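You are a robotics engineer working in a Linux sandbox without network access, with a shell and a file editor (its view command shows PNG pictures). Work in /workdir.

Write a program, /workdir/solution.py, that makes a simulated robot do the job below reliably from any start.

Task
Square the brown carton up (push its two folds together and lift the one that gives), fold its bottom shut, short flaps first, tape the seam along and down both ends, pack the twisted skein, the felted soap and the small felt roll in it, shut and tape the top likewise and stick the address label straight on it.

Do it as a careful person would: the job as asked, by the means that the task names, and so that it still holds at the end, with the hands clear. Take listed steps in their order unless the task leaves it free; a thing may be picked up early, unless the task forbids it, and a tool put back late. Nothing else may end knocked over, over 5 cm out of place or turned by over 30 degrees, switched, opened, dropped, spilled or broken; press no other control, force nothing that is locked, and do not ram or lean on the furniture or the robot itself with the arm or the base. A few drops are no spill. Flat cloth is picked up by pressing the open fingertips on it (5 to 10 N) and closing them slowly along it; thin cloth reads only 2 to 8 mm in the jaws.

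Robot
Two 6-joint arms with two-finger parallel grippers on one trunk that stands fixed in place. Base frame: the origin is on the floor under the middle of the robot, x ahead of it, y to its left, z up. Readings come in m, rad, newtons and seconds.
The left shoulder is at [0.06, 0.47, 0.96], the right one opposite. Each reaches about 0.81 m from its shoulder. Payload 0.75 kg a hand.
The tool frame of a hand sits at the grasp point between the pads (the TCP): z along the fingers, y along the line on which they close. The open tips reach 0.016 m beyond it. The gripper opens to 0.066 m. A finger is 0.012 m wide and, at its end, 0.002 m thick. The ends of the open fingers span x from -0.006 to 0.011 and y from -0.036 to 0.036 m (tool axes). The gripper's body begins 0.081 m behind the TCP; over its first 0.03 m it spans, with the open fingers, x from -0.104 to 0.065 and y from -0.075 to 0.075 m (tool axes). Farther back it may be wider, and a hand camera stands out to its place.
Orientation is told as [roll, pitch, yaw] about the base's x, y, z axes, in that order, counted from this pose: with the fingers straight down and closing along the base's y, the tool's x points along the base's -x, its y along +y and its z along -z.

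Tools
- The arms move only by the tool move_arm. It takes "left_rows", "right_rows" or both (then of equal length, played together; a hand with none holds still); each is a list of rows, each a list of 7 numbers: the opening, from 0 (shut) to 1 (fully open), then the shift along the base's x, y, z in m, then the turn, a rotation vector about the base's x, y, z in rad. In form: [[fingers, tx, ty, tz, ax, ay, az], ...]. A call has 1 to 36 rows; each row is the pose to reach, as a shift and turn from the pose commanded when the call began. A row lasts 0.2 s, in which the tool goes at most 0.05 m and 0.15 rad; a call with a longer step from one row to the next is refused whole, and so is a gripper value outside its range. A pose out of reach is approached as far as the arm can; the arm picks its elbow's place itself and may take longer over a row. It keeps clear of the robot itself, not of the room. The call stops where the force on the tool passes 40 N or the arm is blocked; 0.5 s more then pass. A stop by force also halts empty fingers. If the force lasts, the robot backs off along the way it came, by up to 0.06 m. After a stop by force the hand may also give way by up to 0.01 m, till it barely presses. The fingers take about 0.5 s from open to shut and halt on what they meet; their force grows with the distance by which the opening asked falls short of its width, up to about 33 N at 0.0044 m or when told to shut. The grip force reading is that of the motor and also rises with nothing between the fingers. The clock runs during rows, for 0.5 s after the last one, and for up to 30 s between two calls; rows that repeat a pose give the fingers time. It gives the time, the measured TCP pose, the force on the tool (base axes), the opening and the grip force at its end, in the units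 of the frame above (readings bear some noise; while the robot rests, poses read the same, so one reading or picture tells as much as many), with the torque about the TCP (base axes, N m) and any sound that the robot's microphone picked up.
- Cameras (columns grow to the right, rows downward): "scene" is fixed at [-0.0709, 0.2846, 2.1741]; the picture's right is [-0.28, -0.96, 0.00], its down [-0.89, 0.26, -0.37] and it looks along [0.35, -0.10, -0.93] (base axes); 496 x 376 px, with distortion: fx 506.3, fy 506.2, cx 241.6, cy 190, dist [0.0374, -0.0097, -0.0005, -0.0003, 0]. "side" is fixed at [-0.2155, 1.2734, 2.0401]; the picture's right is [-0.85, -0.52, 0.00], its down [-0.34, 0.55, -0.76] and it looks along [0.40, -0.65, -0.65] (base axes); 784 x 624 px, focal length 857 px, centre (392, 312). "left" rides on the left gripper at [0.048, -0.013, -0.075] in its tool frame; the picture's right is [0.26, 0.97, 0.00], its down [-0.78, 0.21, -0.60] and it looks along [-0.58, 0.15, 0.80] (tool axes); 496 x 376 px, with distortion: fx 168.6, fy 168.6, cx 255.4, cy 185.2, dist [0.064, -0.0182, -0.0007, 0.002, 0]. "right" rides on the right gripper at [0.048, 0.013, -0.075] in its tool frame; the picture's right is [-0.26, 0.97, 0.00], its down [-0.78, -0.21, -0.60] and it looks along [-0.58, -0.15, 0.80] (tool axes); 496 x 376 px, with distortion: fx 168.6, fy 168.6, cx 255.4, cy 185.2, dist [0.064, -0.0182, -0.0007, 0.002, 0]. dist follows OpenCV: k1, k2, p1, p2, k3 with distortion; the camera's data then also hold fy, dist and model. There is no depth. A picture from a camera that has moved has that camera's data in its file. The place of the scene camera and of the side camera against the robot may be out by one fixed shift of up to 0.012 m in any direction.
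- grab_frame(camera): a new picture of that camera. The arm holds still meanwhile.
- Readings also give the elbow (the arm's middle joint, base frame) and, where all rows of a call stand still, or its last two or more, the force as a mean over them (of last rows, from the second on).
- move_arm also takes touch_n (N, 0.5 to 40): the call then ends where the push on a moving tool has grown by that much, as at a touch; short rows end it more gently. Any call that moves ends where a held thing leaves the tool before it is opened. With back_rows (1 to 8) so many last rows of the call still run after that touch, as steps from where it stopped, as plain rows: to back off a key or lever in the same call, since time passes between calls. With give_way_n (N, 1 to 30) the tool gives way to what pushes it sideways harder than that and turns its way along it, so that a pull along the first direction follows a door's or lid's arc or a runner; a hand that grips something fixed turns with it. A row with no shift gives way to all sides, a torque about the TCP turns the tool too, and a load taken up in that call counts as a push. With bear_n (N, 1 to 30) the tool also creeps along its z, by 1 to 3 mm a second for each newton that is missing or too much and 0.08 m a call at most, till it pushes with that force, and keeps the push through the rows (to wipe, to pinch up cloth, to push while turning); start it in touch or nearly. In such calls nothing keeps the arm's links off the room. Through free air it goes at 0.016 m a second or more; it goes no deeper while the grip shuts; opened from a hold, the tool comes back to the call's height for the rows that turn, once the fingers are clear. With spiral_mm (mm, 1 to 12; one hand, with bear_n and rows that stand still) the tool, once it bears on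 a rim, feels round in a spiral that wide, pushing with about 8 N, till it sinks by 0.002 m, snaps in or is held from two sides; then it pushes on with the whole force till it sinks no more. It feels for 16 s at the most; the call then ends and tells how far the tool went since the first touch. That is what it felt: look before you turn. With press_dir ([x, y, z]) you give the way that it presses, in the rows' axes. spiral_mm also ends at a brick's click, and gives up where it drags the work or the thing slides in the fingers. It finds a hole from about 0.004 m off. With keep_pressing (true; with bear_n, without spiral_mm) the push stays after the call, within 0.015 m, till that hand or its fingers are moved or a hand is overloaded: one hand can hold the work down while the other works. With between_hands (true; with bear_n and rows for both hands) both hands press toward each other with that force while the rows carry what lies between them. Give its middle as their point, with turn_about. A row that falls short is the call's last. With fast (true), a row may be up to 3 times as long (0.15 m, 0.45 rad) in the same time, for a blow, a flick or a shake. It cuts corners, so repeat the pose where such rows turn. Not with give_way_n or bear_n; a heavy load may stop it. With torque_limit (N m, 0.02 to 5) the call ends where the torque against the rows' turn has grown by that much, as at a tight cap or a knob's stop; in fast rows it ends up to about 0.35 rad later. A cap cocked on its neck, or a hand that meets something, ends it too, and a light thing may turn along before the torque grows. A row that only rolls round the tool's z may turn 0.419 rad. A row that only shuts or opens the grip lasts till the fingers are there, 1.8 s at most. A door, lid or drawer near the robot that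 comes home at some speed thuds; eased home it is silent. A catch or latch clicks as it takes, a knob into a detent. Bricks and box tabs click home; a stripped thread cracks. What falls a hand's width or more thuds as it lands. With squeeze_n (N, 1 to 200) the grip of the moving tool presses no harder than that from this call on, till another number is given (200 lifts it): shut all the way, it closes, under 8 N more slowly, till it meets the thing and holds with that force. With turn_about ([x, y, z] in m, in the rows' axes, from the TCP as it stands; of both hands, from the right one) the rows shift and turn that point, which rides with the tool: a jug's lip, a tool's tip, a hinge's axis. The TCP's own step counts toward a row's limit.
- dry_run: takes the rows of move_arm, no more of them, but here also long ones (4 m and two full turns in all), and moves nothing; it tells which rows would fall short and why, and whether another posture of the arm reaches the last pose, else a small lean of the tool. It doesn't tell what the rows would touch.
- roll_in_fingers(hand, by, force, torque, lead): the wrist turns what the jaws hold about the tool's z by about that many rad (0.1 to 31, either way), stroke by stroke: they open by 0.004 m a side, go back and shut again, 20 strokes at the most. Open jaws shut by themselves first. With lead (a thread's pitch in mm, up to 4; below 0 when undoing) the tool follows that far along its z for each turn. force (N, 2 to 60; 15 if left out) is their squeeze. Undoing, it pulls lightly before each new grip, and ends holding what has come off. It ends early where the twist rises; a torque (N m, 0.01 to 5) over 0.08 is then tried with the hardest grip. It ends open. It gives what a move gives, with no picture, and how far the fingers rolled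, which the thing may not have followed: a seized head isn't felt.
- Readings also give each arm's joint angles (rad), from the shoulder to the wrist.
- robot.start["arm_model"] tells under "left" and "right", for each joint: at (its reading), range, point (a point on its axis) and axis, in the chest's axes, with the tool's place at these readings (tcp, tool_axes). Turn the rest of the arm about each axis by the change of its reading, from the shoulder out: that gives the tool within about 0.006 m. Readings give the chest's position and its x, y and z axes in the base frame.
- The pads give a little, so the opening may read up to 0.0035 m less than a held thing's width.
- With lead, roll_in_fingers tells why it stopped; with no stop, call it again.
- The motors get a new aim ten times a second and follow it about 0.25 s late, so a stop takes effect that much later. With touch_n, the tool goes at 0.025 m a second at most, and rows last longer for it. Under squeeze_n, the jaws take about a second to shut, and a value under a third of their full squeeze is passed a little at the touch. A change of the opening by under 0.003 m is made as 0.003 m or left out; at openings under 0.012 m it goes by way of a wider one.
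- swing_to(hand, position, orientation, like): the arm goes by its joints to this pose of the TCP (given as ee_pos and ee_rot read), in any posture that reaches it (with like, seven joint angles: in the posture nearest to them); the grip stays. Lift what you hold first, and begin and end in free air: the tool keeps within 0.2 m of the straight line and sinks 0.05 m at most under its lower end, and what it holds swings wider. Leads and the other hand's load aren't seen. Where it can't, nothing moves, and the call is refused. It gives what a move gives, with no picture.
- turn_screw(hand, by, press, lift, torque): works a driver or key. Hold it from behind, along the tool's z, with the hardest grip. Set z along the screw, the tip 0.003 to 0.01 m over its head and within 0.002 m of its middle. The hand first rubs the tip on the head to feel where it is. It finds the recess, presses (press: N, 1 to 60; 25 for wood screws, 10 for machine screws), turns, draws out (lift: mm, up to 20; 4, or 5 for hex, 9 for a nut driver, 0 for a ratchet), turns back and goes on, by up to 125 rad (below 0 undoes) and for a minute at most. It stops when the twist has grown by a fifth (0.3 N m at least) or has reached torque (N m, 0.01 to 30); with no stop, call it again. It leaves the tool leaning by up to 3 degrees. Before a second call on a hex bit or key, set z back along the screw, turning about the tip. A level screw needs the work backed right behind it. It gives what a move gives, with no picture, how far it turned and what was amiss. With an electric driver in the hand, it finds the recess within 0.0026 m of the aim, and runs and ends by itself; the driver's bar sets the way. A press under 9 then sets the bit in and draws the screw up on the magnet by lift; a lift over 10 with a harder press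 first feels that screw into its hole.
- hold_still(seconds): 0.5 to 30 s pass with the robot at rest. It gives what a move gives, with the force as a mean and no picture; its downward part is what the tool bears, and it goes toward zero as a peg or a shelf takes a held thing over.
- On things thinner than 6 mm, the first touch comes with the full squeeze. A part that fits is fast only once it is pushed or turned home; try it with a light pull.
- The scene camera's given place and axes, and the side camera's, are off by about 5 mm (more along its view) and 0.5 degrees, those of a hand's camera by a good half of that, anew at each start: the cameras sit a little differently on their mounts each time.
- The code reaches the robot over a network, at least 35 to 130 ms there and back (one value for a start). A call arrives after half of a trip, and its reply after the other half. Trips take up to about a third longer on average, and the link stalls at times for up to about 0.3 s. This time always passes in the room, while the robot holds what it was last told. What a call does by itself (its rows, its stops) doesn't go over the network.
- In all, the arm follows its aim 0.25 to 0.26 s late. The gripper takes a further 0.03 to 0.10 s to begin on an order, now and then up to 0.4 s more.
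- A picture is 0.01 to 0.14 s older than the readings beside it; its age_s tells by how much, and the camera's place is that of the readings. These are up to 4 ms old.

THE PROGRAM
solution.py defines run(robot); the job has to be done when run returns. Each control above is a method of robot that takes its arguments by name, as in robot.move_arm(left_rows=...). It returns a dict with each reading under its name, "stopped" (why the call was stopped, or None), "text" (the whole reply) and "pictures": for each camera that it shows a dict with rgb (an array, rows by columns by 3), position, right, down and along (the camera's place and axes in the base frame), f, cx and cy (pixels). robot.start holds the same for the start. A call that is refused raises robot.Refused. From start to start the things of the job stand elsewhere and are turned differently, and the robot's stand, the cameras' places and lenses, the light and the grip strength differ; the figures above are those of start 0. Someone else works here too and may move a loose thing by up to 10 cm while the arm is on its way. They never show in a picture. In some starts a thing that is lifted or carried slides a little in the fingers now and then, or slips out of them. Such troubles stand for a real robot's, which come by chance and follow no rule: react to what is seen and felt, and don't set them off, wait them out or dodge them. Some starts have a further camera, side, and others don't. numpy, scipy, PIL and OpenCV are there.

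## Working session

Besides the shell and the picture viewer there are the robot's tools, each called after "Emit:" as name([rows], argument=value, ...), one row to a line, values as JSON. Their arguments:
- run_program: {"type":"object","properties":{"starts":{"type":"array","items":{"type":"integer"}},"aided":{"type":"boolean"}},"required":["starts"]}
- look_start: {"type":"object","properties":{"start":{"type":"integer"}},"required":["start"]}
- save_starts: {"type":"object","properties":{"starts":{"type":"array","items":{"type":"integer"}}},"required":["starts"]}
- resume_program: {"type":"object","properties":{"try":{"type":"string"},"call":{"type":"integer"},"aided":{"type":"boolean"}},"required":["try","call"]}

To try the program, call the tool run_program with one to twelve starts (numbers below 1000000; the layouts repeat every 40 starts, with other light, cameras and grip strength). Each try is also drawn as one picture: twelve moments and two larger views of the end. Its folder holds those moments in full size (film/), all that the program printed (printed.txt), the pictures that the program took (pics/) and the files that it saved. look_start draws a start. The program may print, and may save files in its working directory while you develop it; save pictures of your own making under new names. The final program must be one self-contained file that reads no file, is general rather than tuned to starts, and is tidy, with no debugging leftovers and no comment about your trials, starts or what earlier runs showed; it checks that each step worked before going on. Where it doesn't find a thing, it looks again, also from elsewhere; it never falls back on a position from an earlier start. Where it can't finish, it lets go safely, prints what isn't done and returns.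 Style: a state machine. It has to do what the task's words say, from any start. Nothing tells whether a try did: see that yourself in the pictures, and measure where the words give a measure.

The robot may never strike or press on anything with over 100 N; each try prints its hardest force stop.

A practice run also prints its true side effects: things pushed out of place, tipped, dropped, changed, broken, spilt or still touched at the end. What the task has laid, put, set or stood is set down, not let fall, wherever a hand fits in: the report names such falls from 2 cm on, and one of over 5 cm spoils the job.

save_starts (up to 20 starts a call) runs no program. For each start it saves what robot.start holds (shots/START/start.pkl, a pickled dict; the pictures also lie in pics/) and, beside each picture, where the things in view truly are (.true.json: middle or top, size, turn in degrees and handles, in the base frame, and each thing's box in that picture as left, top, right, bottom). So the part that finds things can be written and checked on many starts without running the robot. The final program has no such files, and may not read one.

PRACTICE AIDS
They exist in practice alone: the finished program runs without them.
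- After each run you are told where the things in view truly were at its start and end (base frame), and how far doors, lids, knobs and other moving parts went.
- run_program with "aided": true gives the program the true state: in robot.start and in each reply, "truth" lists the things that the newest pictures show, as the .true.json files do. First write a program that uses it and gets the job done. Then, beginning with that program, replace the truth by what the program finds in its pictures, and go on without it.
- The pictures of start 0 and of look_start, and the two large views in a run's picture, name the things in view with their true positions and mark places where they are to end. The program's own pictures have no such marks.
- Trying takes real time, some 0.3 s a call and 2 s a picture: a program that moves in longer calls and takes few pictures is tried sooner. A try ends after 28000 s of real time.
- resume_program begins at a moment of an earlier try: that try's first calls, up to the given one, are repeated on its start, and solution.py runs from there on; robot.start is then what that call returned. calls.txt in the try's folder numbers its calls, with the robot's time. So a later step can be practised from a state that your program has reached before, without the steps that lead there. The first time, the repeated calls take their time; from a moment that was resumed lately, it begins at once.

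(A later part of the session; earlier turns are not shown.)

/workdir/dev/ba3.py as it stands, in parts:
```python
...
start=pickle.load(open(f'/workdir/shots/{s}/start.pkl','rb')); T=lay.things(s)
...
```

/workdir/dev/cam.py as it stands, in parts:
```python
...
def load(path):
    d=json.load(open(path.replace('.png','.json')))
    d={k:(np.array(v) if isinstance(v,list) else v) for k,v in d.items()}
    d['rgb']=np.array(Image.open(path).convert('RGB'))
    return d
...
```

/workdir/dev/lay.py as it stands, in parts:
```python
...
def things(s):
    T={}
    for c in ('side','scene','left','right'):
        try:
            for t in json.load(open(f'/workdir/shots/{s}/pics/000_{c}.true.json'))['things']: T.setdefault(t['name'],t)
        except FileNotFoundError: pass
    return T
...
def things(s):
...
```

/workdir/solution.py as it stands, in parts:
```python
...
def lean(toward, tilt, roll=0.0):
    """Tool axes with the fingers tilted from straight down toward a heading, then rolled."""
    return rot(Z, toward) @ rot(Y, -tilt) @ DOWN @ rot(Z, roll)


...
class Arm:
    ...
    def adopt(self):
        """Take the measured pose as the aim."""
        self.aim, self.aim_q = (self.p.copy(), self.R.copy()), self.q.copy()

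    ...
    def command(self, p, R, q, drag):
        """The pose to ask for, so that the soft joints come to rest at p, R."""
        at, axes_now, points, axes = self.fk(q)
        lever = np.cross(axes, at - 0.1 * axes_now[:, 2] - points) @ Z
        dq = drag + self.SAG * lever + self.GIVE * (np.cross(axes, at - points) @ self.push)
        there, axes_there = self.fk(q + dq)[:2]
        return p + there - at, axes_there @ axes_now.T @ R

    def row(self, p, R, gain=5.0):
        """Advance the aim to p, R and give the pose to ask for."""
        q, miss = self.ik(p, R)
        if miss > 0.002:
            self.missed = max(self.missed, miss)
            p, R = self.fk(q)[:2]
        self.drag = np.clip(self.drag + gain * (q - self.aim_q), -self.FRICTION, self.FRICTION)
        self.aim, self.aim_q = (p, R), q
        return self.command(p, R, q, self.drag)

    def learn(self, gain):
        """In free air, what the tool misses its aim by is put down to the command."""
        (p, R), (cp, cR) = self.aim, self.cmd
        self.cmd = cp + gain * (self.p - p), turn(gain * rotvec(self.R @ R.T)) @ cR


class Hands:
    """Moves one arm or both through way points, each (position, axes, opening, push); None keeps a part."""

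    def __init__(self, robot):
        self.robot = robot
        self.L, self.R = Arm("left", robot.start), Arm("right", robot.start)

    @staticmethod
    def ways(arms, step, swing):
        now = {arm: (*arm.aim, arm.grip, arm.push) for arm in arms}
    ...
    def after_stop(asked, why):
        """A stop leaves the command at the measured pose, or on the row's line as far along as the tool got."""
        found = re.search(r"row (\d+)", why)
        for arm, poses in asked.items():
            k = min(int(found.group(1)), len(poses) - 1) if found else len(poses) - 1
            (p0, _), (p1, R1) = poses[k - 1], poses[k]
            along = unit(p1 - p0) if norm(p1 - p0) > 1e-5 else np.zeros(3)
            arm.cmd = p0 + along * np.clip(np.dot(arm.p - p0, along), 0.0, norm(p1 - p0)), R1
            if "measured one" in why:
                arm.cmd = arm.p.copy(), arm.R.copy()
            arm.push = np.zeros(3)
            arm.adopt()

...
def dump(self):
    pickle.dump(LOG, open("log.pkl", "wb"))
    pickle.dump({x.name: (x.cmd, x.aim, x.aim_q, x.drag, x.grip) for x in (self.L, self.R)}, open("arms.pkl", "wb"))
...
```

View /workdir/tmp/a.png

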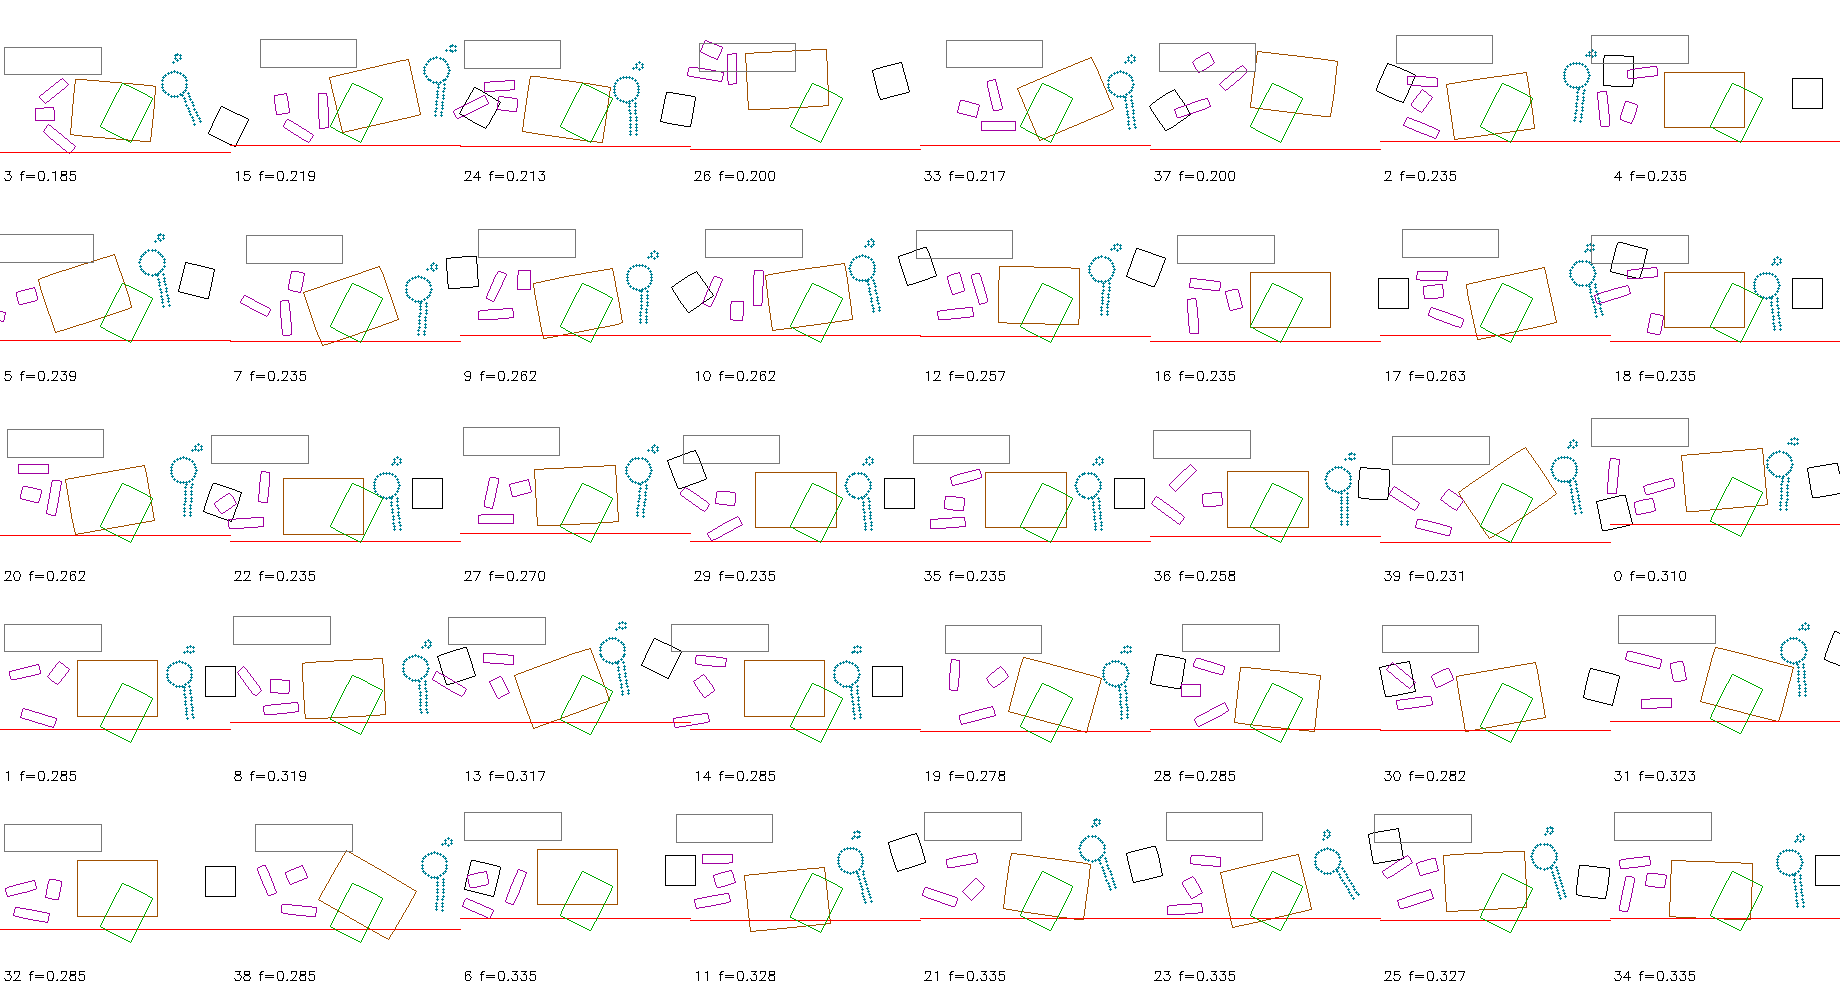

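```bash
cd /workdir/dev && (time python3 ba3.py 1) 2>&1 | cut -c1-260 & cd /workdir/dev && python3 ba3.py 4 | cut -c1-260; wait; python3 - <<'E'
import pickle
s=pickle.load(open('/workdir/shots/2/start.pkl','rb'))
print(s.keys()); print({k:(v if k!='rgb' else v.shape) for k,v in s['pictures']['left'].items()}); print(s['arm_model']['left'])
E
```

```text
1 left q+shift epi 0.07 edge 0.09 n 1646 q [ 0.3  0.   0.  -2.9  0.8 -0.1] base [0. 0. 0.] [ 0.3 -7.8 -6.2] cam [-0.1  0.   0. ] [0.4 0.2 1.9] sag [-0.  0.  0. -0.] tcp err [ 0.4 -2.  -7.8] [2.5 2.2 1.7]
1 left q epi 0.09 edge 0.13 n 1651 q [ 0.9  0.6 -0.4 -3.   0.7  0.1] base [-0. -0.  0.] [ 0. -0. -0.] cam [-0.1  0.2  0. ] [-0.5 -0.2  2.8] sag [-0.  0.  0.  0.] tcp err [-0.6  1.1 -3.5] [2.  2.  1.5]
1 left q+base epi 0.07 edge 0.08 n 1647 q [ 0.3 -0.2  0.1 -2.9  0.8 -0.1] base [0.6 0.5 0.1] [ 1.6 -8.8 -4.8] cam [-0.1 -0.   0. ] [0.6 0.1 2. ] sag [-0.  0.  0. -0.] tcp err [ 1.7 -3.5 -4.9] [2.6 2.2 1.6]
1 left q+base+sag epi 0.07 edge 0.08 n 1644 q [ 0.3  0.3 -0.2 -2.9  0.8 -0.2] base [0.5 0.4 0.1] [ 1.1 -8.7 -3.1] cam [-0.2 -0.1  0. ] [ 0.7 -0.   2.5] sag [-0.1  0.2  0.2 -0.1] tcp err [ 1.7 -3.3 -4.8] [2.5 2.2 1.6]
1 right q+shift epi 0.07 edge 0.07 n 1526 q [-0.6  0.1  0.2  2.4 -1.2  4.8] base [ 0.  0. -0.] [-1.6 -1.1 -0.5] cam [0.  0.2 0. ] [-0.3 -0.  -0.3] sag [-0. -0. -0. -0.] tcp err [ 0.3  0.9 -1.4] [2.3 2.5 1.8]
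1 right q epi 0.07 edge 0.09 n 1521 q [-0.6  0.   0.4  2.4 -1.3  4.8] base [0. 0. 0.] [-0. -0. -0.] cam [0.  0.2 0. ] [-0.1 -0.  -0.2] sag [ 0. -0.  0. -0.] tcp err [ 1.2  1.7 -1.4] [2.3 2.5 1.8]
1 right q+base epi 0.07 edge 0.07 n 1526 q [-0.4  0.2  0.3  2.4 -1.3  4.8] base [ 0.4  0.6 -0.2] [ 1.3 -2.5 -1.6] cam [0.  0.2 0. ] [-0.5 -0.  -0.4] sag [ 0.  0. -0. -0.] tcp err [ 2.8  0.4 -3.2] [2.4 2.5 1.7]
1 right q+base+sag epi 0.07 edge 0.07 n 1527 q [-0.4  0.   0.3  2.4 -1.2  4.8] base [ 0.4  0.6 -0.2] [ 1.4 -2.2 -2.5] cam [0.  0.2 0. ] [-0.5 -0.  -0.6] sag [ 0.   0.  -0.1 -0.1] tcp err [ 2.6  0.5 -3.8] [2.4 2.5 1.7]

real	1m31.267s
user	1m30.224s
sys	0m0.361s
4 left q+shift epi 0.08 edge 0.11 n 1389 q [ 1.   0.8 -0.2 -4.  -0.7 -2.1] base [ 0. -0. -0.] [-0.9 -4.1 -0.8] cam [ 0.   0.2 -0. ] [2.7 4.2 0.4] sag [ 0. -0.  0.  0.] tcp err [ 2.2 -2.9 -6.6] [2.7 2.  2.3]
4 left q epi 0.09 edge 0.12 n 1379 q [ 1.4  0.8 -0.3 -4.  -0.7 -2. ] base [-0. -0.  0.] [ 0. -0. -0.] cam [0.  0.2 0. ] [2.6 4.1 1. ] sag [-0. -0. -0.  0.] tcp err [ 1.8 -1.6 -5.4] [2.6 2.1 2.3]
4 left q+base epi 0.08 edge 0.09 n 1383 q [ 0.9  0.8 -0.2 -4.  -0.7 -2.1] base [ 0.5 -0.8 -0.1] [-4.2 -7.  -0.2] cam [ 0.   0.1 -0. ] [2.7 4.3 0.4] sag [ 0. -0.  0.  0.] tcp err [-0.9 -5.2 -5.8] [2.8 2.  2.2]
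4 left q+base+sag epi 0.08 edge 0.09 n 1386 q [ 0.8  0.6  0.  -4.  -0.7 -2.1] base [ 0.6 -0.7 -0.1] [-4.1 -7.4 -0.7] cam [ 0.   0.1 -0. ] [2.7 4.3 0.3] sag [ 0.1 -0.2  0.   0. ] tcp err [-0.8 -5.3 -5.8] [2.8 2.  2.2]
4 right q+shift epi 0.11 edge 0.06 n 1304 q [ 0.9  0.3 -0.1 -1.5 -0.1 -0.3] base [-0.  0.  0.] [ 4.1 -0.8 -1.8] cam [-0.1 -0.1  0. ] [ 1.7 -2.4 -2.9] sag [-0. -0.  0.  0.] tcp err [ 2.4  2.6 -3.7] [1.2 1.6 1.3]
4 right q epi 0.11 edge 0.06 n 1306 q [ 0.5  0.4 -0.1 -1.5 -0.2 -0.3] base [-0. -0.  0.] [ 0.  0. -0.] cam [-0.1 -0.   0. ] [ 1.6 -2.5 -2.9] sag [-0. -0.  0.  0.] tcp err [ 0.2  1.3 -2.4] [1.1 1.5 1.4]
4 right q+base epi 0.11 edge 0.07 n 1300 q [ 0.5  0.1 -0.  -1.4 -0.1 -0.3] base [-0.2  0.8  0.5] [ 5.2  1.8 -1.9] cam [-0.1 -0.1  0. ] [ 1.8 -2.4 -2.8] sag [-0. -0.  0.  0.] tcp err [ 6.   2.8 -2.7] [1.3 1.7 1.6]
4 right q+base+sag epi 0.11 edge 0.07 n 1302 q [ 0.5  0.2  0.  -1.4 -0.1 -0.3] base [-0.2  0.8  0.5] [ 5.3  1.7 -1.6] cam [-0.1 -0.1  0. ] [ 1.8 -2.4 -2.8] sag [-0.  -0.1  0.   0. ] tcp err [ 6.2  2.7 -2.7] [1.3 1.7 1.6]
dict_keys(['stopped', 'text', 'time_s', 'left_ee_pos', 'left_ee_rot', 'left_force', 'left_wrist_torque', 'left_width', 'left_gripper_force', 'left_joint angles', 'left_elbow', 'right_ee_pos', 'right_ee_rot', 'right_force', 'right_wrist_torque', 'right_width', 'right_gripper_force', 'right_joint angles', 'right_elbow', 'chest position', 'chest axes', 'pictures', 'arm_model'])
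{'position': array([0.3343, 0.345 , 1.0652]), 'right': array([-0.2528,  0.9675,  0.0092]), 'down': array([0.7848, 0.1995, 0.5868]), 'along': array([ 0.5658,  0.1555, -0.8097]), 'f': 168.6, 'cx': 255.4, 'cy': 185.2, 'fy': 168.6, 'dist': array([ 0.064 , -0.0182, -0.0007,  0.002 ,  0.    ]), 'model': 'radial', 'age_s': 0.048, 'rgb': (376, 496, 3)}
{'at': [0.33318, -0.02286, 0.0, 1.83661, -0.0014, 1.3439, 0.33022], 'range': [[-3.05433, 3.05433], [-1.81514, 1.22173], [0.0, 0.0], [0.03491, 3.10669], [-3.05433, 3.05433], [-1.8326, 2.19911], [-3.05433, 3.05433]], 'point': [[0.06, 0.47, -0.048], [0.06, 0.47, 0.0], [0.06, 0.47, 0.0], [0.1098, 0.4528, 0.3013], [0.2932, 0.3893, 0.2532], [0.3849, 0.3575, 0.2292], [0.3834, 0.3582, 0.1244]], 'axis': [[0.0, 0.0, -1.0], [0.3271, 0.945, 0.0], [0.0, 0.0, 0.0], [0.3271, 0.945, 0.0], [-0.9173, 0.3175, 0.2404], [0.3274, 0.9449, 0.0014], [0.0147, -0.0066, 0.9999]], 'slides': [False, False, False, False, False, False, False], 'tcp': [0.3821, 0.3588, 0.0294], 'tool_axes': [[-0.9999, 0.0025, 0.0139], [0.0025, 1.0, 0.0066], [-0.0139, 0.0066, -0.9999]]}
```

```bash
mkdir -p /workdir/dev/src && cd /workdir/dev/src && cat > a_base.py <<'E'
"""Squares, tapes, packs, shuts and labels a carton with two arms.

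Lengths are in metres, forces in newtons and angles in degrees, except joint angles and rotation vectors (rad).
"""
import itertools
import math
import re

import cv2
import numpy as np
from scipy.optimize import least_squares
from scipy.spatial.transform import Rotation

X, Y, Z = np.eye(3)
NONE = np.zeros(3)
DOWN = np.diag([-1.0, 1.0, -1.0])
TIP, JAWS = 0.016, 0.066
TABLE = 0.74
LONG, SHORT, HIGH, FLAP, BOARD = 0.21, 0.14, 0.101, 0.07, 0.0035


class Trouble(Exception):
    """A step cannot be finished."""


# ---------------------------------------------------------------- geometry

def vec(*a):
    return np.array(a, float)


def norm(v):
    return math.sqrt(np.dot(v, v))


def unit(v):
    return np.asarray(v, float) / norm(v)


def units(v):
    return v / (np.linalg.norm(v, axis=-1, keepdims=True) + 1e-12)


def sin(degrees):
    return math.sin(math.radians(degrees))


def cos(degrees):
    return math.cos(math.radians(degrees))


def ramp(x, x0, x1, y0, y1):
    return float(np.interp(x, [x0, x1], [y0, y1]))


def turn(rv):
    return cv2.Rodrigues(np.asarray(rv, float))[0]


def rot(axis, degrees):
    return turn(unit(axis) * math.radians(degrees))


def rotvec(R):
    return Rotation.from_matrix(R).as_rotvec()


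def heading(degrees):
    return vec(cos(degrees), sin(degrees), 0)


def azimuth(v):
    return math.degrees(math.atan2(v[1], v[0]))


def wrap(angle, period=360.0):
    return (angle + period / 2) % period - period / 2


def level(p, z=TABLE):
    return vec(p[0], p[1], z)


def lean(toward, tilt, roll=0.0):
    """Tool axes with the fingers tilted from straight down toward a heading, then rolled."""
    return rot(Z, toward) @ rot(Y, -tilt) @ DOWN @ rot(Z, roll)


def tip_at(point, R, grip=None, push=None):
    """A way point that puts the middle between the fingertips at a point."""
    return point - TIP * R[:, 2], R, grip, push


def block(middle, yaw, size):
    """An obstacle: middle, axes and half sizes."""
    return np.asarray(middle, float), rot(Z, yaw), np.asarray(size, float) / 2


def between(low, high):
    return block(np.add(low, high) / 2, 0, np.subtract(high, low))


def overlap(balls, blocks):
    """How deep any of the balls (rows of x, y, z, radius) lies in any of the blocks."""
    deepest = 0.0
    for middle, axes, half in blocks:
        out = np.abs((balls[:, :3] - middle) @ axes) - half
        gap = np.linalg.norm(np.maximum(out, 0), axis=1) + np.minimum(out.max(axis=1), 0) - balls[:, 3]
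        deepest = max(deepest, -gap.min())
    return deepest


# ---------------------------------------------------------------- arms

class Arm:
    """Kinematics, corrected readings and the running command of one arm."""

    JOINTS = [0, 1, 3, 4, 5, 6]
    FRICTION = vec(0.0018, 0.0104, 0.0068, 0.0039, 0.0031, 0.0031)
    SAG = vec(0.0, 0.0375, 0.0174, 0.006, 0.051, 0.0)
    GIVE = 1 / vec(70, 250, 230, 80, 150, 80)
    BODY = np.array([[0, y, -0.095, 0.02] for y in (-0.06, -0.03, 0, 0.03, 0.06)]
                    + [[0, 0, z, 0.042] for z in (-0.125, -0.16, -0.2)]
                    + [[0.05, 0, -0.088, 0.018], [-0.06, 0, -0.115, 0.028], [-0.095, 0, -0.112, 0.028]])

    def __init__(self, name, start):
        self.name, self.side = name, 1 if name == "left" else -1
        model, chest = start["arm_model"][name], np.array(start["chest position"])
        self.q0 = np.array(model["at"])[self.JOINTS]
        self.range = np.array(model["range"])[self.JOINTS]
        self.points = np.array(model["point"])[self.JOINTS] + chest
        self.axes = np.array([unit(model["axis"][k]) for k in self.JOINTS])
        self.p0 = np.array(model["tcp"]) + chest
        self.R0 = Rotation.from_matrix(np.array(model["tool_axes"]).T).as_matrix()
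        tcp, _, points, axes = self.fk(np.zeros(6))
        self.shoulder, self.upper = points[1], points[2] - points[1]
        self.fore, self.hand = norm(points[4] - points[2]), norm(tcp - points[4])
        self.signs = np.sign(axes.sum(axis=1))
        self.offset, self.shift = np.zeros(6), np.zeros(3)
        self.grip, self.drag, self.push, self.load = 1.0, np.zeros(6), NONE, np.zeros((0, 4))
        self.read(start)
        self.adopt()
        self.cmd = self.command(self.p, self.R, self.q)

    def read(self, reply):
        self.raw = (np.array(reply[self.name + "_ee_pos"], float),
                    Rotation.from_euler("xyz", reply[self.name + "_ee_rot"]).as_matrix() @ DOWN,
                    np.array(reply[self.name + "_joint angles"], float)[self.JOINTS])
        self.force = np.array(reply[self.name + "_force"], float)
        self.width = reply[self.name + "_width"]
        self.correct()

    def correct(self):
        """The true pose: the joints stand off their readings by fixed amounts."""
        p, R, q = self.raw
        self.q = q + self.offset
        (p0, R0), (p1, R1) = self.fk(q)[:2], self.fk(self.q)[:2]
        self.p, self.R = p + p1 - p0 + self.shift, R1 @ R0.T @ R

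    def adopt(self):
        """Take the measured pose as the aim."""
        self.aim, self.aim_q = (self.p.copy(), self.R.copy()), self.q.copy()

    @property
    def tip(self):
        return self.p + TIP * self.R[:, 2]

    def fk(self, q):
        R, t, points, axes = np.eye(3), NONE, np.empty((6, 3)), np.empty((6, 3))
        for k in range(6):
            points[k], axes[k] = R @ self.points[k] + t, R @ self.axes[k]
            R = R @ turn(self.axes[k] * (q[k] - self.q0[k]))
            t = points[k] - R @ self.points[k]
        return R @ self.p0 + t, R @ self.R0, points, axes

    def pose(self, q):
        p, R = self.fk(q)[:2]
        return p + self.shift, R

    def postures(self, p, R):
        """Both sets of joint angles that give this pose, and how far the wrist is beyond full stretch."""
        reach = p - self.shift - self.hand * R[:, 2] - self.shoulder
        upper, fore = norm(self.upper), self.fore
        beyond = norm(reach) - 0.993 * (upper + fore)
        span = norm(reach) - max(beyond, 0.0)
        bend = math.acos(max(-1.0, (span ** 2 - upper ** 2 - fore ** 2) / (2 * upper * fore)))
        slope = math.acos(reach[2] / norm(reach)) - math.atan2(fore * math.sin(bend), upper + fore * math.cos(bend))
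        waist, crank = math.atan2(reach[1], reach[0]), math.atan2(self.upper[0], self.upper[2])
        M = turn(-Y * (slope + bend)) @ turn(-Z * waist) @ R
        roll, spin = math.atan2(M[1, 2], M[0, 2]), math.atan2(M[2, 1], -M[2, 0])
        pitch = math.atan2(math.hypot(M[0, 2], M[1, 2]), M[2, 2])
        both = [vec(waist, slope - crank, bend + crank, roll + k * math.pi, pitch * (1 - 2 * k), spin + k * math.pi)
                for k in (0, 1)]
        return [wrap(q * self.signs, 2 * math.pi) for q in both], beyond

    def follow(self, p, R, near):
        """The posture nearest to a given one, whatever the joints' ranges."""
        both, beyond = self.postures(p, R)
        return near + min((wrap(q - near, 2 * math.pi) for q in both), key=norm), beyond

    def room(self, q):
        """How far each joint is from the end of its range."""
        return np.minimum(q - self.offset - self.range[:, 0], self.range[:, 1] - q + self.offset)

    def ik(self, p, R, near=None):
        """The posture for a pose, and by how much it fails to give it."""
        q, beyond = self.follow(p, R, self.aim_q if near is None else near)
        inside = np.clip(q, *(self.range.T + self.offset))
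        return inside, max(beyond, 0.0) + 0.2 * norm(q - inside)

    def command(self, p, R, q):
        """The pose to ask for, so that the soft joints come to rest at p, R."""
        at, axes_now, points, axes = self.fk(q)
        lever = np.cross(axes, at - 0.1 * axes_now[:, 2] - points) @ Z
        dq = self.drag + self.SAG * lever + self.GIVE * (np.cross(axes, at - points) @ self.push) - self.offset
        there, axes_there = self.fk(q + dq)[:2]
        return p - self.shift + there - at, axes_there @ axes_now.T @ R

    def row(self, p, R, gain):
        """Advance the aim to p, R and give the pose to ask for."""
        q, miss = self.ik(p, R)
        if miss > 0.002:
            p, R = self.pose(q)
        self.drag = np.clip(self.drag + gain * (q - self.aim_q), -self.FRICTION, self.FRICTION)
        self.aim, self.aim_q = (p, R), q
        return self.command(p, R, q)

    def learn(self, gain):
        """In free air, what the tool misses its aim by is put down to the command."""
        (p, R), (cp, cR) = self.aim, self.cmd
        self.cmd = cp + gain * (self.p - p), turn(gain * rotvec(self.R @ R.T)) @ cR

    def balls(self, p, R, grip=None):
        """The hand as balls; with an opening also its fingers and what they hold."""
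        local = self.BODY
        if grip is not None:
            fingers = [[0.002, k * (grip * JAWS / 2 + y), z, r] for k in (1, -1)
                       for y, z, r in ((0.002, 0.01, 0.007), (0.006, -0.012, 0.013), (0.012, -0.04, 0.022))]
            local = np.vstack([local, fingers, self.load])
        return np.column_stack([p + local[:, :3] @ R.T, local[:, 3]])

    def blocks(self):
        """The hand and forearm, where they are aimed, as obstacles for the other arm."""
        p, R = self.aim
        points = self.fk(self.aim_q)[2]
        spans = [((-0.02, -0.077, -0.115), (0.02, 0.077, -0.076)), ((-0.12, -0.025, -0.14), (0.066, 0.025, -0.08)),
                 ((-0.04, -0.04, -0.24), (0.04, 0.04, -0.1)),
                 ((-0.02, -0.02 - self.grip * JAWS / 2, -0.08), (0.025, 0.02 + self.grip * JAWS / 2, -0.02))]
        hand = [(p + R @ np.add(low, high) / 2, R, np.subtract(high, low) / 2) for low, high in spans]
        return hand + [block(points[4] + (points[2] - points[4]) * k, 0, [0.07] * 3) for k in (0.2, 0.4, 0.6)]

    def rate(self, poses):
        """What it costs to lead the tool through these poses, and the best posture to begin in."""
        rated = []
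        for first in self.postures(*poses[0][:2])[0]:
            q, worst, moved = first, 0.0, 0.3 * norm(first - self.aim_q)
            for p, R, *_ in poses:
                last, (q, beyond) = q, self.follow(p, R, q)
                tight = np.maximum(0.0, 0.2 - self.room(q))
                worst = max(worst, 100 * max(0.0, beyond) + 20 * max(0.0, beyond + 0.03) + 20 * np.dot(tight, tight)
                            + 3 * max(0.0, 0.25 - abs(q[4])))
                moved += abs(q[3] - last[3])
            rated.append((worst + 0.1 * moved, first))
        return min(rated, key=lambda r: r[0])


class Hands:
    """Moves one arm or both through way points, each (position, axes, opening, push); None keeps a part."""

    PACE = vec(16, 16, 14, 9, 10, 9)

    def __init__(self, robot):
        self.robot, self.heard = robot, []
        self.L, self.R = Arm("left", robot.start), Arm("right", robot.start)
        self.solid = {"table": [between((0.15, -1, 0), (1, 1, TABLE))],
                      "stand": [between((-0.5, -0.7, 0), (0.2, 0.7, 0.833))]}

    def other(self, arm):
        return self.R if arm is self.L else self.L

    @staticmethod
    def fill(ways, now, step, swing):
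        """Cut the ways into rows of equal number."""
        rows = {arm: [] for arm in ways}
        for i in range(max(map(len, ways.values()))):
            goal = {}
            for arm, way in ways.items():
                given = (*way[min(i, len(way) - 1)], None, None, None)
                goal[arm] = tuple(old if new is None else new for old, new in zip(now[arm], given))
            turns = {arm: rotvec(goal[arm][1] @ now[arm][1].T) for arm in ways}
            n = max(max(norm(goal[arm][0] - now[arm][0]) / step, norm(turns[arm]) / swing,
                        norm(goal[arm][3] - now[arm][3]) / 2.5) for arm in ways)
            n = max(1, math.ceil(n - 1e-6))
            for arm in ways:
                (p, R, _, push), (target, _, grip, pushed) = now[arm], goal[arm]
                rows[arm] += [(p + (target - p) * k, turn(turns[arm] * k) @ R, grip, push + (pushed - push) * k)
                              for k in np.arange(1, n + 1) / n]
            now = goal
        return rows

    def go(self, ways, step=0.03, swing=0.11, free=False, gain=5.0, **options):
        """Returns why the motion was stopped, or None. free: the hands end in free air."""
        ways = {arm: [way] if isinstance(way, tuple) else list(way) for arm, way in ways.items()}
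        rows = self.fill(ways, {arm: (*arm.aim, arm.grip, arm.push) for arm in ways}, step, swing)
        for first in range(0, len(next(iter(rows.values()))), 36):
            asked, lists = {}, {}
            for arm in ways:
                asked[arm], lists[arm.name + "_rows"] = [arm.cmd], []
                for p, axes, arm.grip, arm.push in rows[arm][first:first + 36]:
                    (cp, cR), (lp, lR) = arm.row(p, axes, gain), asked[arm][-1]
                    shift, rv = cp - lp, rotvec(cR @ lR.T)
                    cp = lp + shift / max(1.0, norm(shift) / 0.049)
                    cR = turn(rv / max(1.0, norm(rv) / 0.147)) @ lR
                    asked[arm].append((cp, cR))
                    row = (arm.grip, *(cp - arm.cmd[0]), *rotvec(cR @ arm.cmd[1].T))
                    lists[arm.name + "_rows"].append([float(v) for v in row])
            reply = self.robot.move_arm(**lists, **options)
            self.note(reply)
            for arm in ways:
                arm.cmd = asked[arm][-1]
            if reply["stopped"]:
                self.after_stop(asked, reply["stopped"])
                return reply["stopped"]
        if free:
            for arm in ways:
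                arm.learn(0.5)
        return None

    def note(self, reply):
        self.L.read(reply)
        self.R.read(reply)
        self.heard += [line for line in reply["text"].split("\n") if line.startswith("heard")]

    @staticmethod
    def after_stop(asked, why):
        """A stop leaves the command at the measured pose, or on the row's line as far along as the tool got."""
        found = re.search(r"row (\d+)", why)
        for arm, poses in asked.items():
            k = min(int(found.group(1)), len(poses) - 1) if found else len(poses) - 1
            (p0, _), (p1, R1) = poses[k - 1], poses[k]
            along = unit(p1 - p0) if norm(p1 - p0) > 1e-5 else NONE
            arm.cmd = p0 + along * np.clip(np.dot(arm.raw[0] - p0, along), 0.0, norm(p1 - p0)), R1
            if "measured one" in why:
                arm.cmd = arm.raw[:2]
            arm.push = NONE
            arm.adopt()

    def jaws(self, arms, grip, push=None):
        """Open or shut the fingers where they stand."""
        for _ in range(2):
            if not self.go({arm: [(None, None, grip, push)] * 4 for arm in arms}):
                break

    def settle(self, *arms, within=0.0015):
        """Correct hands that are in free air till they rest at their aims."""
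        for _ in range(3):
            off = [arm for arm in arms if norm(arm.p - arm.aim[0]) + 0.05 * norm(rotvec(arm.R @ arm.aim[1].T)) > within]
            if not off:
                return
            for arm in off:
                arm.learn(0.9)
                arm.aim_q = arm.ik(arm.p, arm.R)[0]
            self.go({arm: arm.aim for arm in off}, gain=12.0)

    def obstacles(self, arm, ignore=()):
        found = [] if "hand" in ignore else self.other(arm).blocks()
        return found + [b for name, blocks in self.solid.items() if name not in ignore for b in blocks]

    def rate(self, arm, way, ignore=()):
        """What a way costs in reach, joint room and overlap of the hand's body with things."""
        poses = self.fill({arm: way}, {arm: (*way[0][:2], arm.grip, NONE)}, 0.06, 0.45)[arm]
        cost, first = arm.rate(poses)
        balls = np.vstack([arm.balls(p, R) for p, R, *_ in poses])
        return cost + 80 * overlap(balls, self.obstacles(arm, ignore)), first

    def choose(self, arm, options, way_for, ignore=()):
        """Of options (dislike, arguments for way_for), the arguments of the cheapest way, its posture and its cost."""
        best = None
        for dislike, *arguments in sorted(options, key=lambda o: o[0]):
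            if best and dislike >= best[2]:
                break
            cost, first = self.rate(arm, way_for(*arguments), ignore)
            if not best or dislike + cost < best[2]:
                best = arguments, first, dislike + cost
        return best

    def enter(self, arm, options, way_for, ignore=()):
        """Travel to the first point of the cheapest way and give its arguments."""
        arguments, first, _ = self.choose(arm, options, way_for, ignore)
        self.travel({arm: way_for(*arguments)[0]}, {arm: first})
        return arguments

    def route(self, arm, goal, q, grip):
        """Postures that lead to q with least overlap: directly, over higher points or by the arm's own side."""
        blocks, widest = self.obstacles(arm), max(grip, arm.grip)

        def moved(pose, near, up, back):
            return arm.ik(pose[0] + up * Z + back * unit(level(arm.shoulder - pose[0], 0)), pose[1], near)[0]

        def steps(stops, pace):
            out = []
            for a, b in zip([arm.aim_q] + stops, stops):
                n = max(1, math.ceil(np.abs((b - a) * pace).max()))
                out += [a + (b - a) * k / n for k in range(1, n + 1)]
            return out

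        def cost(stops):
            balls = np.vstack([arm.balls(*arm.pose(s), widest) for s in steps(stops, self.PACE * 0.7)])
            return overlap(balls + vec(0, 0, 0, 0.008), blocks)

        lifts = ((0.08, 0.0), (0.16, 0.06))
        starts = [[]] + [[moved(arm.aim, arm.aim_q, *lift)] for lift in lifts]
        ends = [[]] + [[moved(goal, q, *lift)] for lift in lifts]
        aside = np.r_[arm.ik(vec(0.3, 0.36 * arm.side, 1.1), lean(0, 20))[0][:3], (arm.aim_q + q)[3:] / 2]
        routes = [a + middle + b + [q] for middle in ([], [aside]) for a in starts for b in ends]
        floor = max(overlap(arm.balls(*pose[:2], widest) + vec(0, 0, 0, 0.008), blocks) for pose in (arm.aim, goal))
        best = None
        for stops in sorted(routes, key=lambda stops: len(steps(stops, self.PACE))):
            depth = cost(stops)
            if not best or depth < best[0] - 0.002:
                best = depth, stops
            if depth <= floor + 0.001:
                break
        return steps(best[1], self.PACE)

    def travel(self, goals, postures=None):
        """Go by the joints to way points in free air."""
        ways = {}
        for arm, goal in goals.items():
            p, R, grip, push = (*goal, None, None)[:4]
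            q = arm.ik(p, R, (postures or {}).get(arm, arm.rate([goal])[1]))[0]
            ways[arm] = [(*arm.pose(s), grip, push) for s in self.route(arm, goal, q, arm.grip if grip is None else grip)]
        return self.go(ways, step=0.045, swing=0.14, free=True)
E
cat > z_dbg.py <<'E'


# ---------------------------------------------------------------- development aids
import pickle, time
np.set_printoptions(precision=3, suppress=True, linewidth=200)
_row = Arm.row
def row(self, p, R, gain):
    miss = self.ik(p, R)[1]
    if miss > 0.002:
        self.missed = max(getattr(self, "missed", 0), miss)
    return _row(self, p, R, gain)
Arm.row = row
_go = Hands.go
def go(self, ways, *a, **k):
    n = len(self.heard)
    r = _go(self, ways, *a, **k)
    for x in ways:
        if getattr(x, "missed", 0):
            print(f"  REACH {x.name} short by {x.missed:.3f} going to {x.aim[0].round(3)} q {x.aim_q.round(2)}"); x.missed = 0.0
    if r and "as much as was asked" not in r:
        print("  STOP", r[:160])
    if self.heard[n:]:
        print("  ", " | ".join(self.heard[n:])[:200])
    return r
Hands.go = go
E
cat > t1.py <<'E'
SURVEY = [(0.30, 0.42, 1.02, 0, 15, 0), (0.33, 0.45, 0.98, -50, 30, 0), (0.34, 0.33, 1.0, -60, 45, 50), (0.33, 0.22, 0.98, -30, 20, 90),
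          (0.28, 0.18, 1.0, -20, 35, 0), (0.32, 0.17, 0.96, -50, 40, -60), (0.30, 0.20, 1.0, 20, 35, -40), (0.33, 0.30, 0.97, 40, 25, 0), (0.27, 0.33, 1.03, -15, 45, 0), (0.22, 0.4, 1.02, -30, 10, 0)]
def run(robot):
    b = Hands(robot); log = []
    b.solid["back"] = [between((0.5, -1, 0), (1, 1, 1.04))]
    for x, y, z, toward, tilt, roll in SURVEY:
        b.travel({a: (vec(x, y * a.side, z), lean(toward * a.side, tilt, roll * a.side), 1) for a in (b.L, b.R)})
        for a in (b.L, b.R):
            r = robot.grab_frame(camera=a.name); log.append((a.name, r))
        print(b.L.q.round(2), b.R.q.round(2))
    log.append(("scene", robot.grab_frame(camera="scene")))
    pickle.dump((robot.start, log), open("survey.pkl", "wb"))
    try:
        print(len(open("/workdir/dev/cam.py").read()))
    except Exception as e:
        print(e)
E
cat a_base.py z_dbg.py t1.py > /workdir/solution.py; grep -h "heard" /workdir/runs/05[01]_start2/printed.txt | head -5
```

```text
  TEXT heard: rip
  TEXT heard: rip, rip
  TEXT heard: rip
  TEXT heard: rip
  TEXT heard: rip
```

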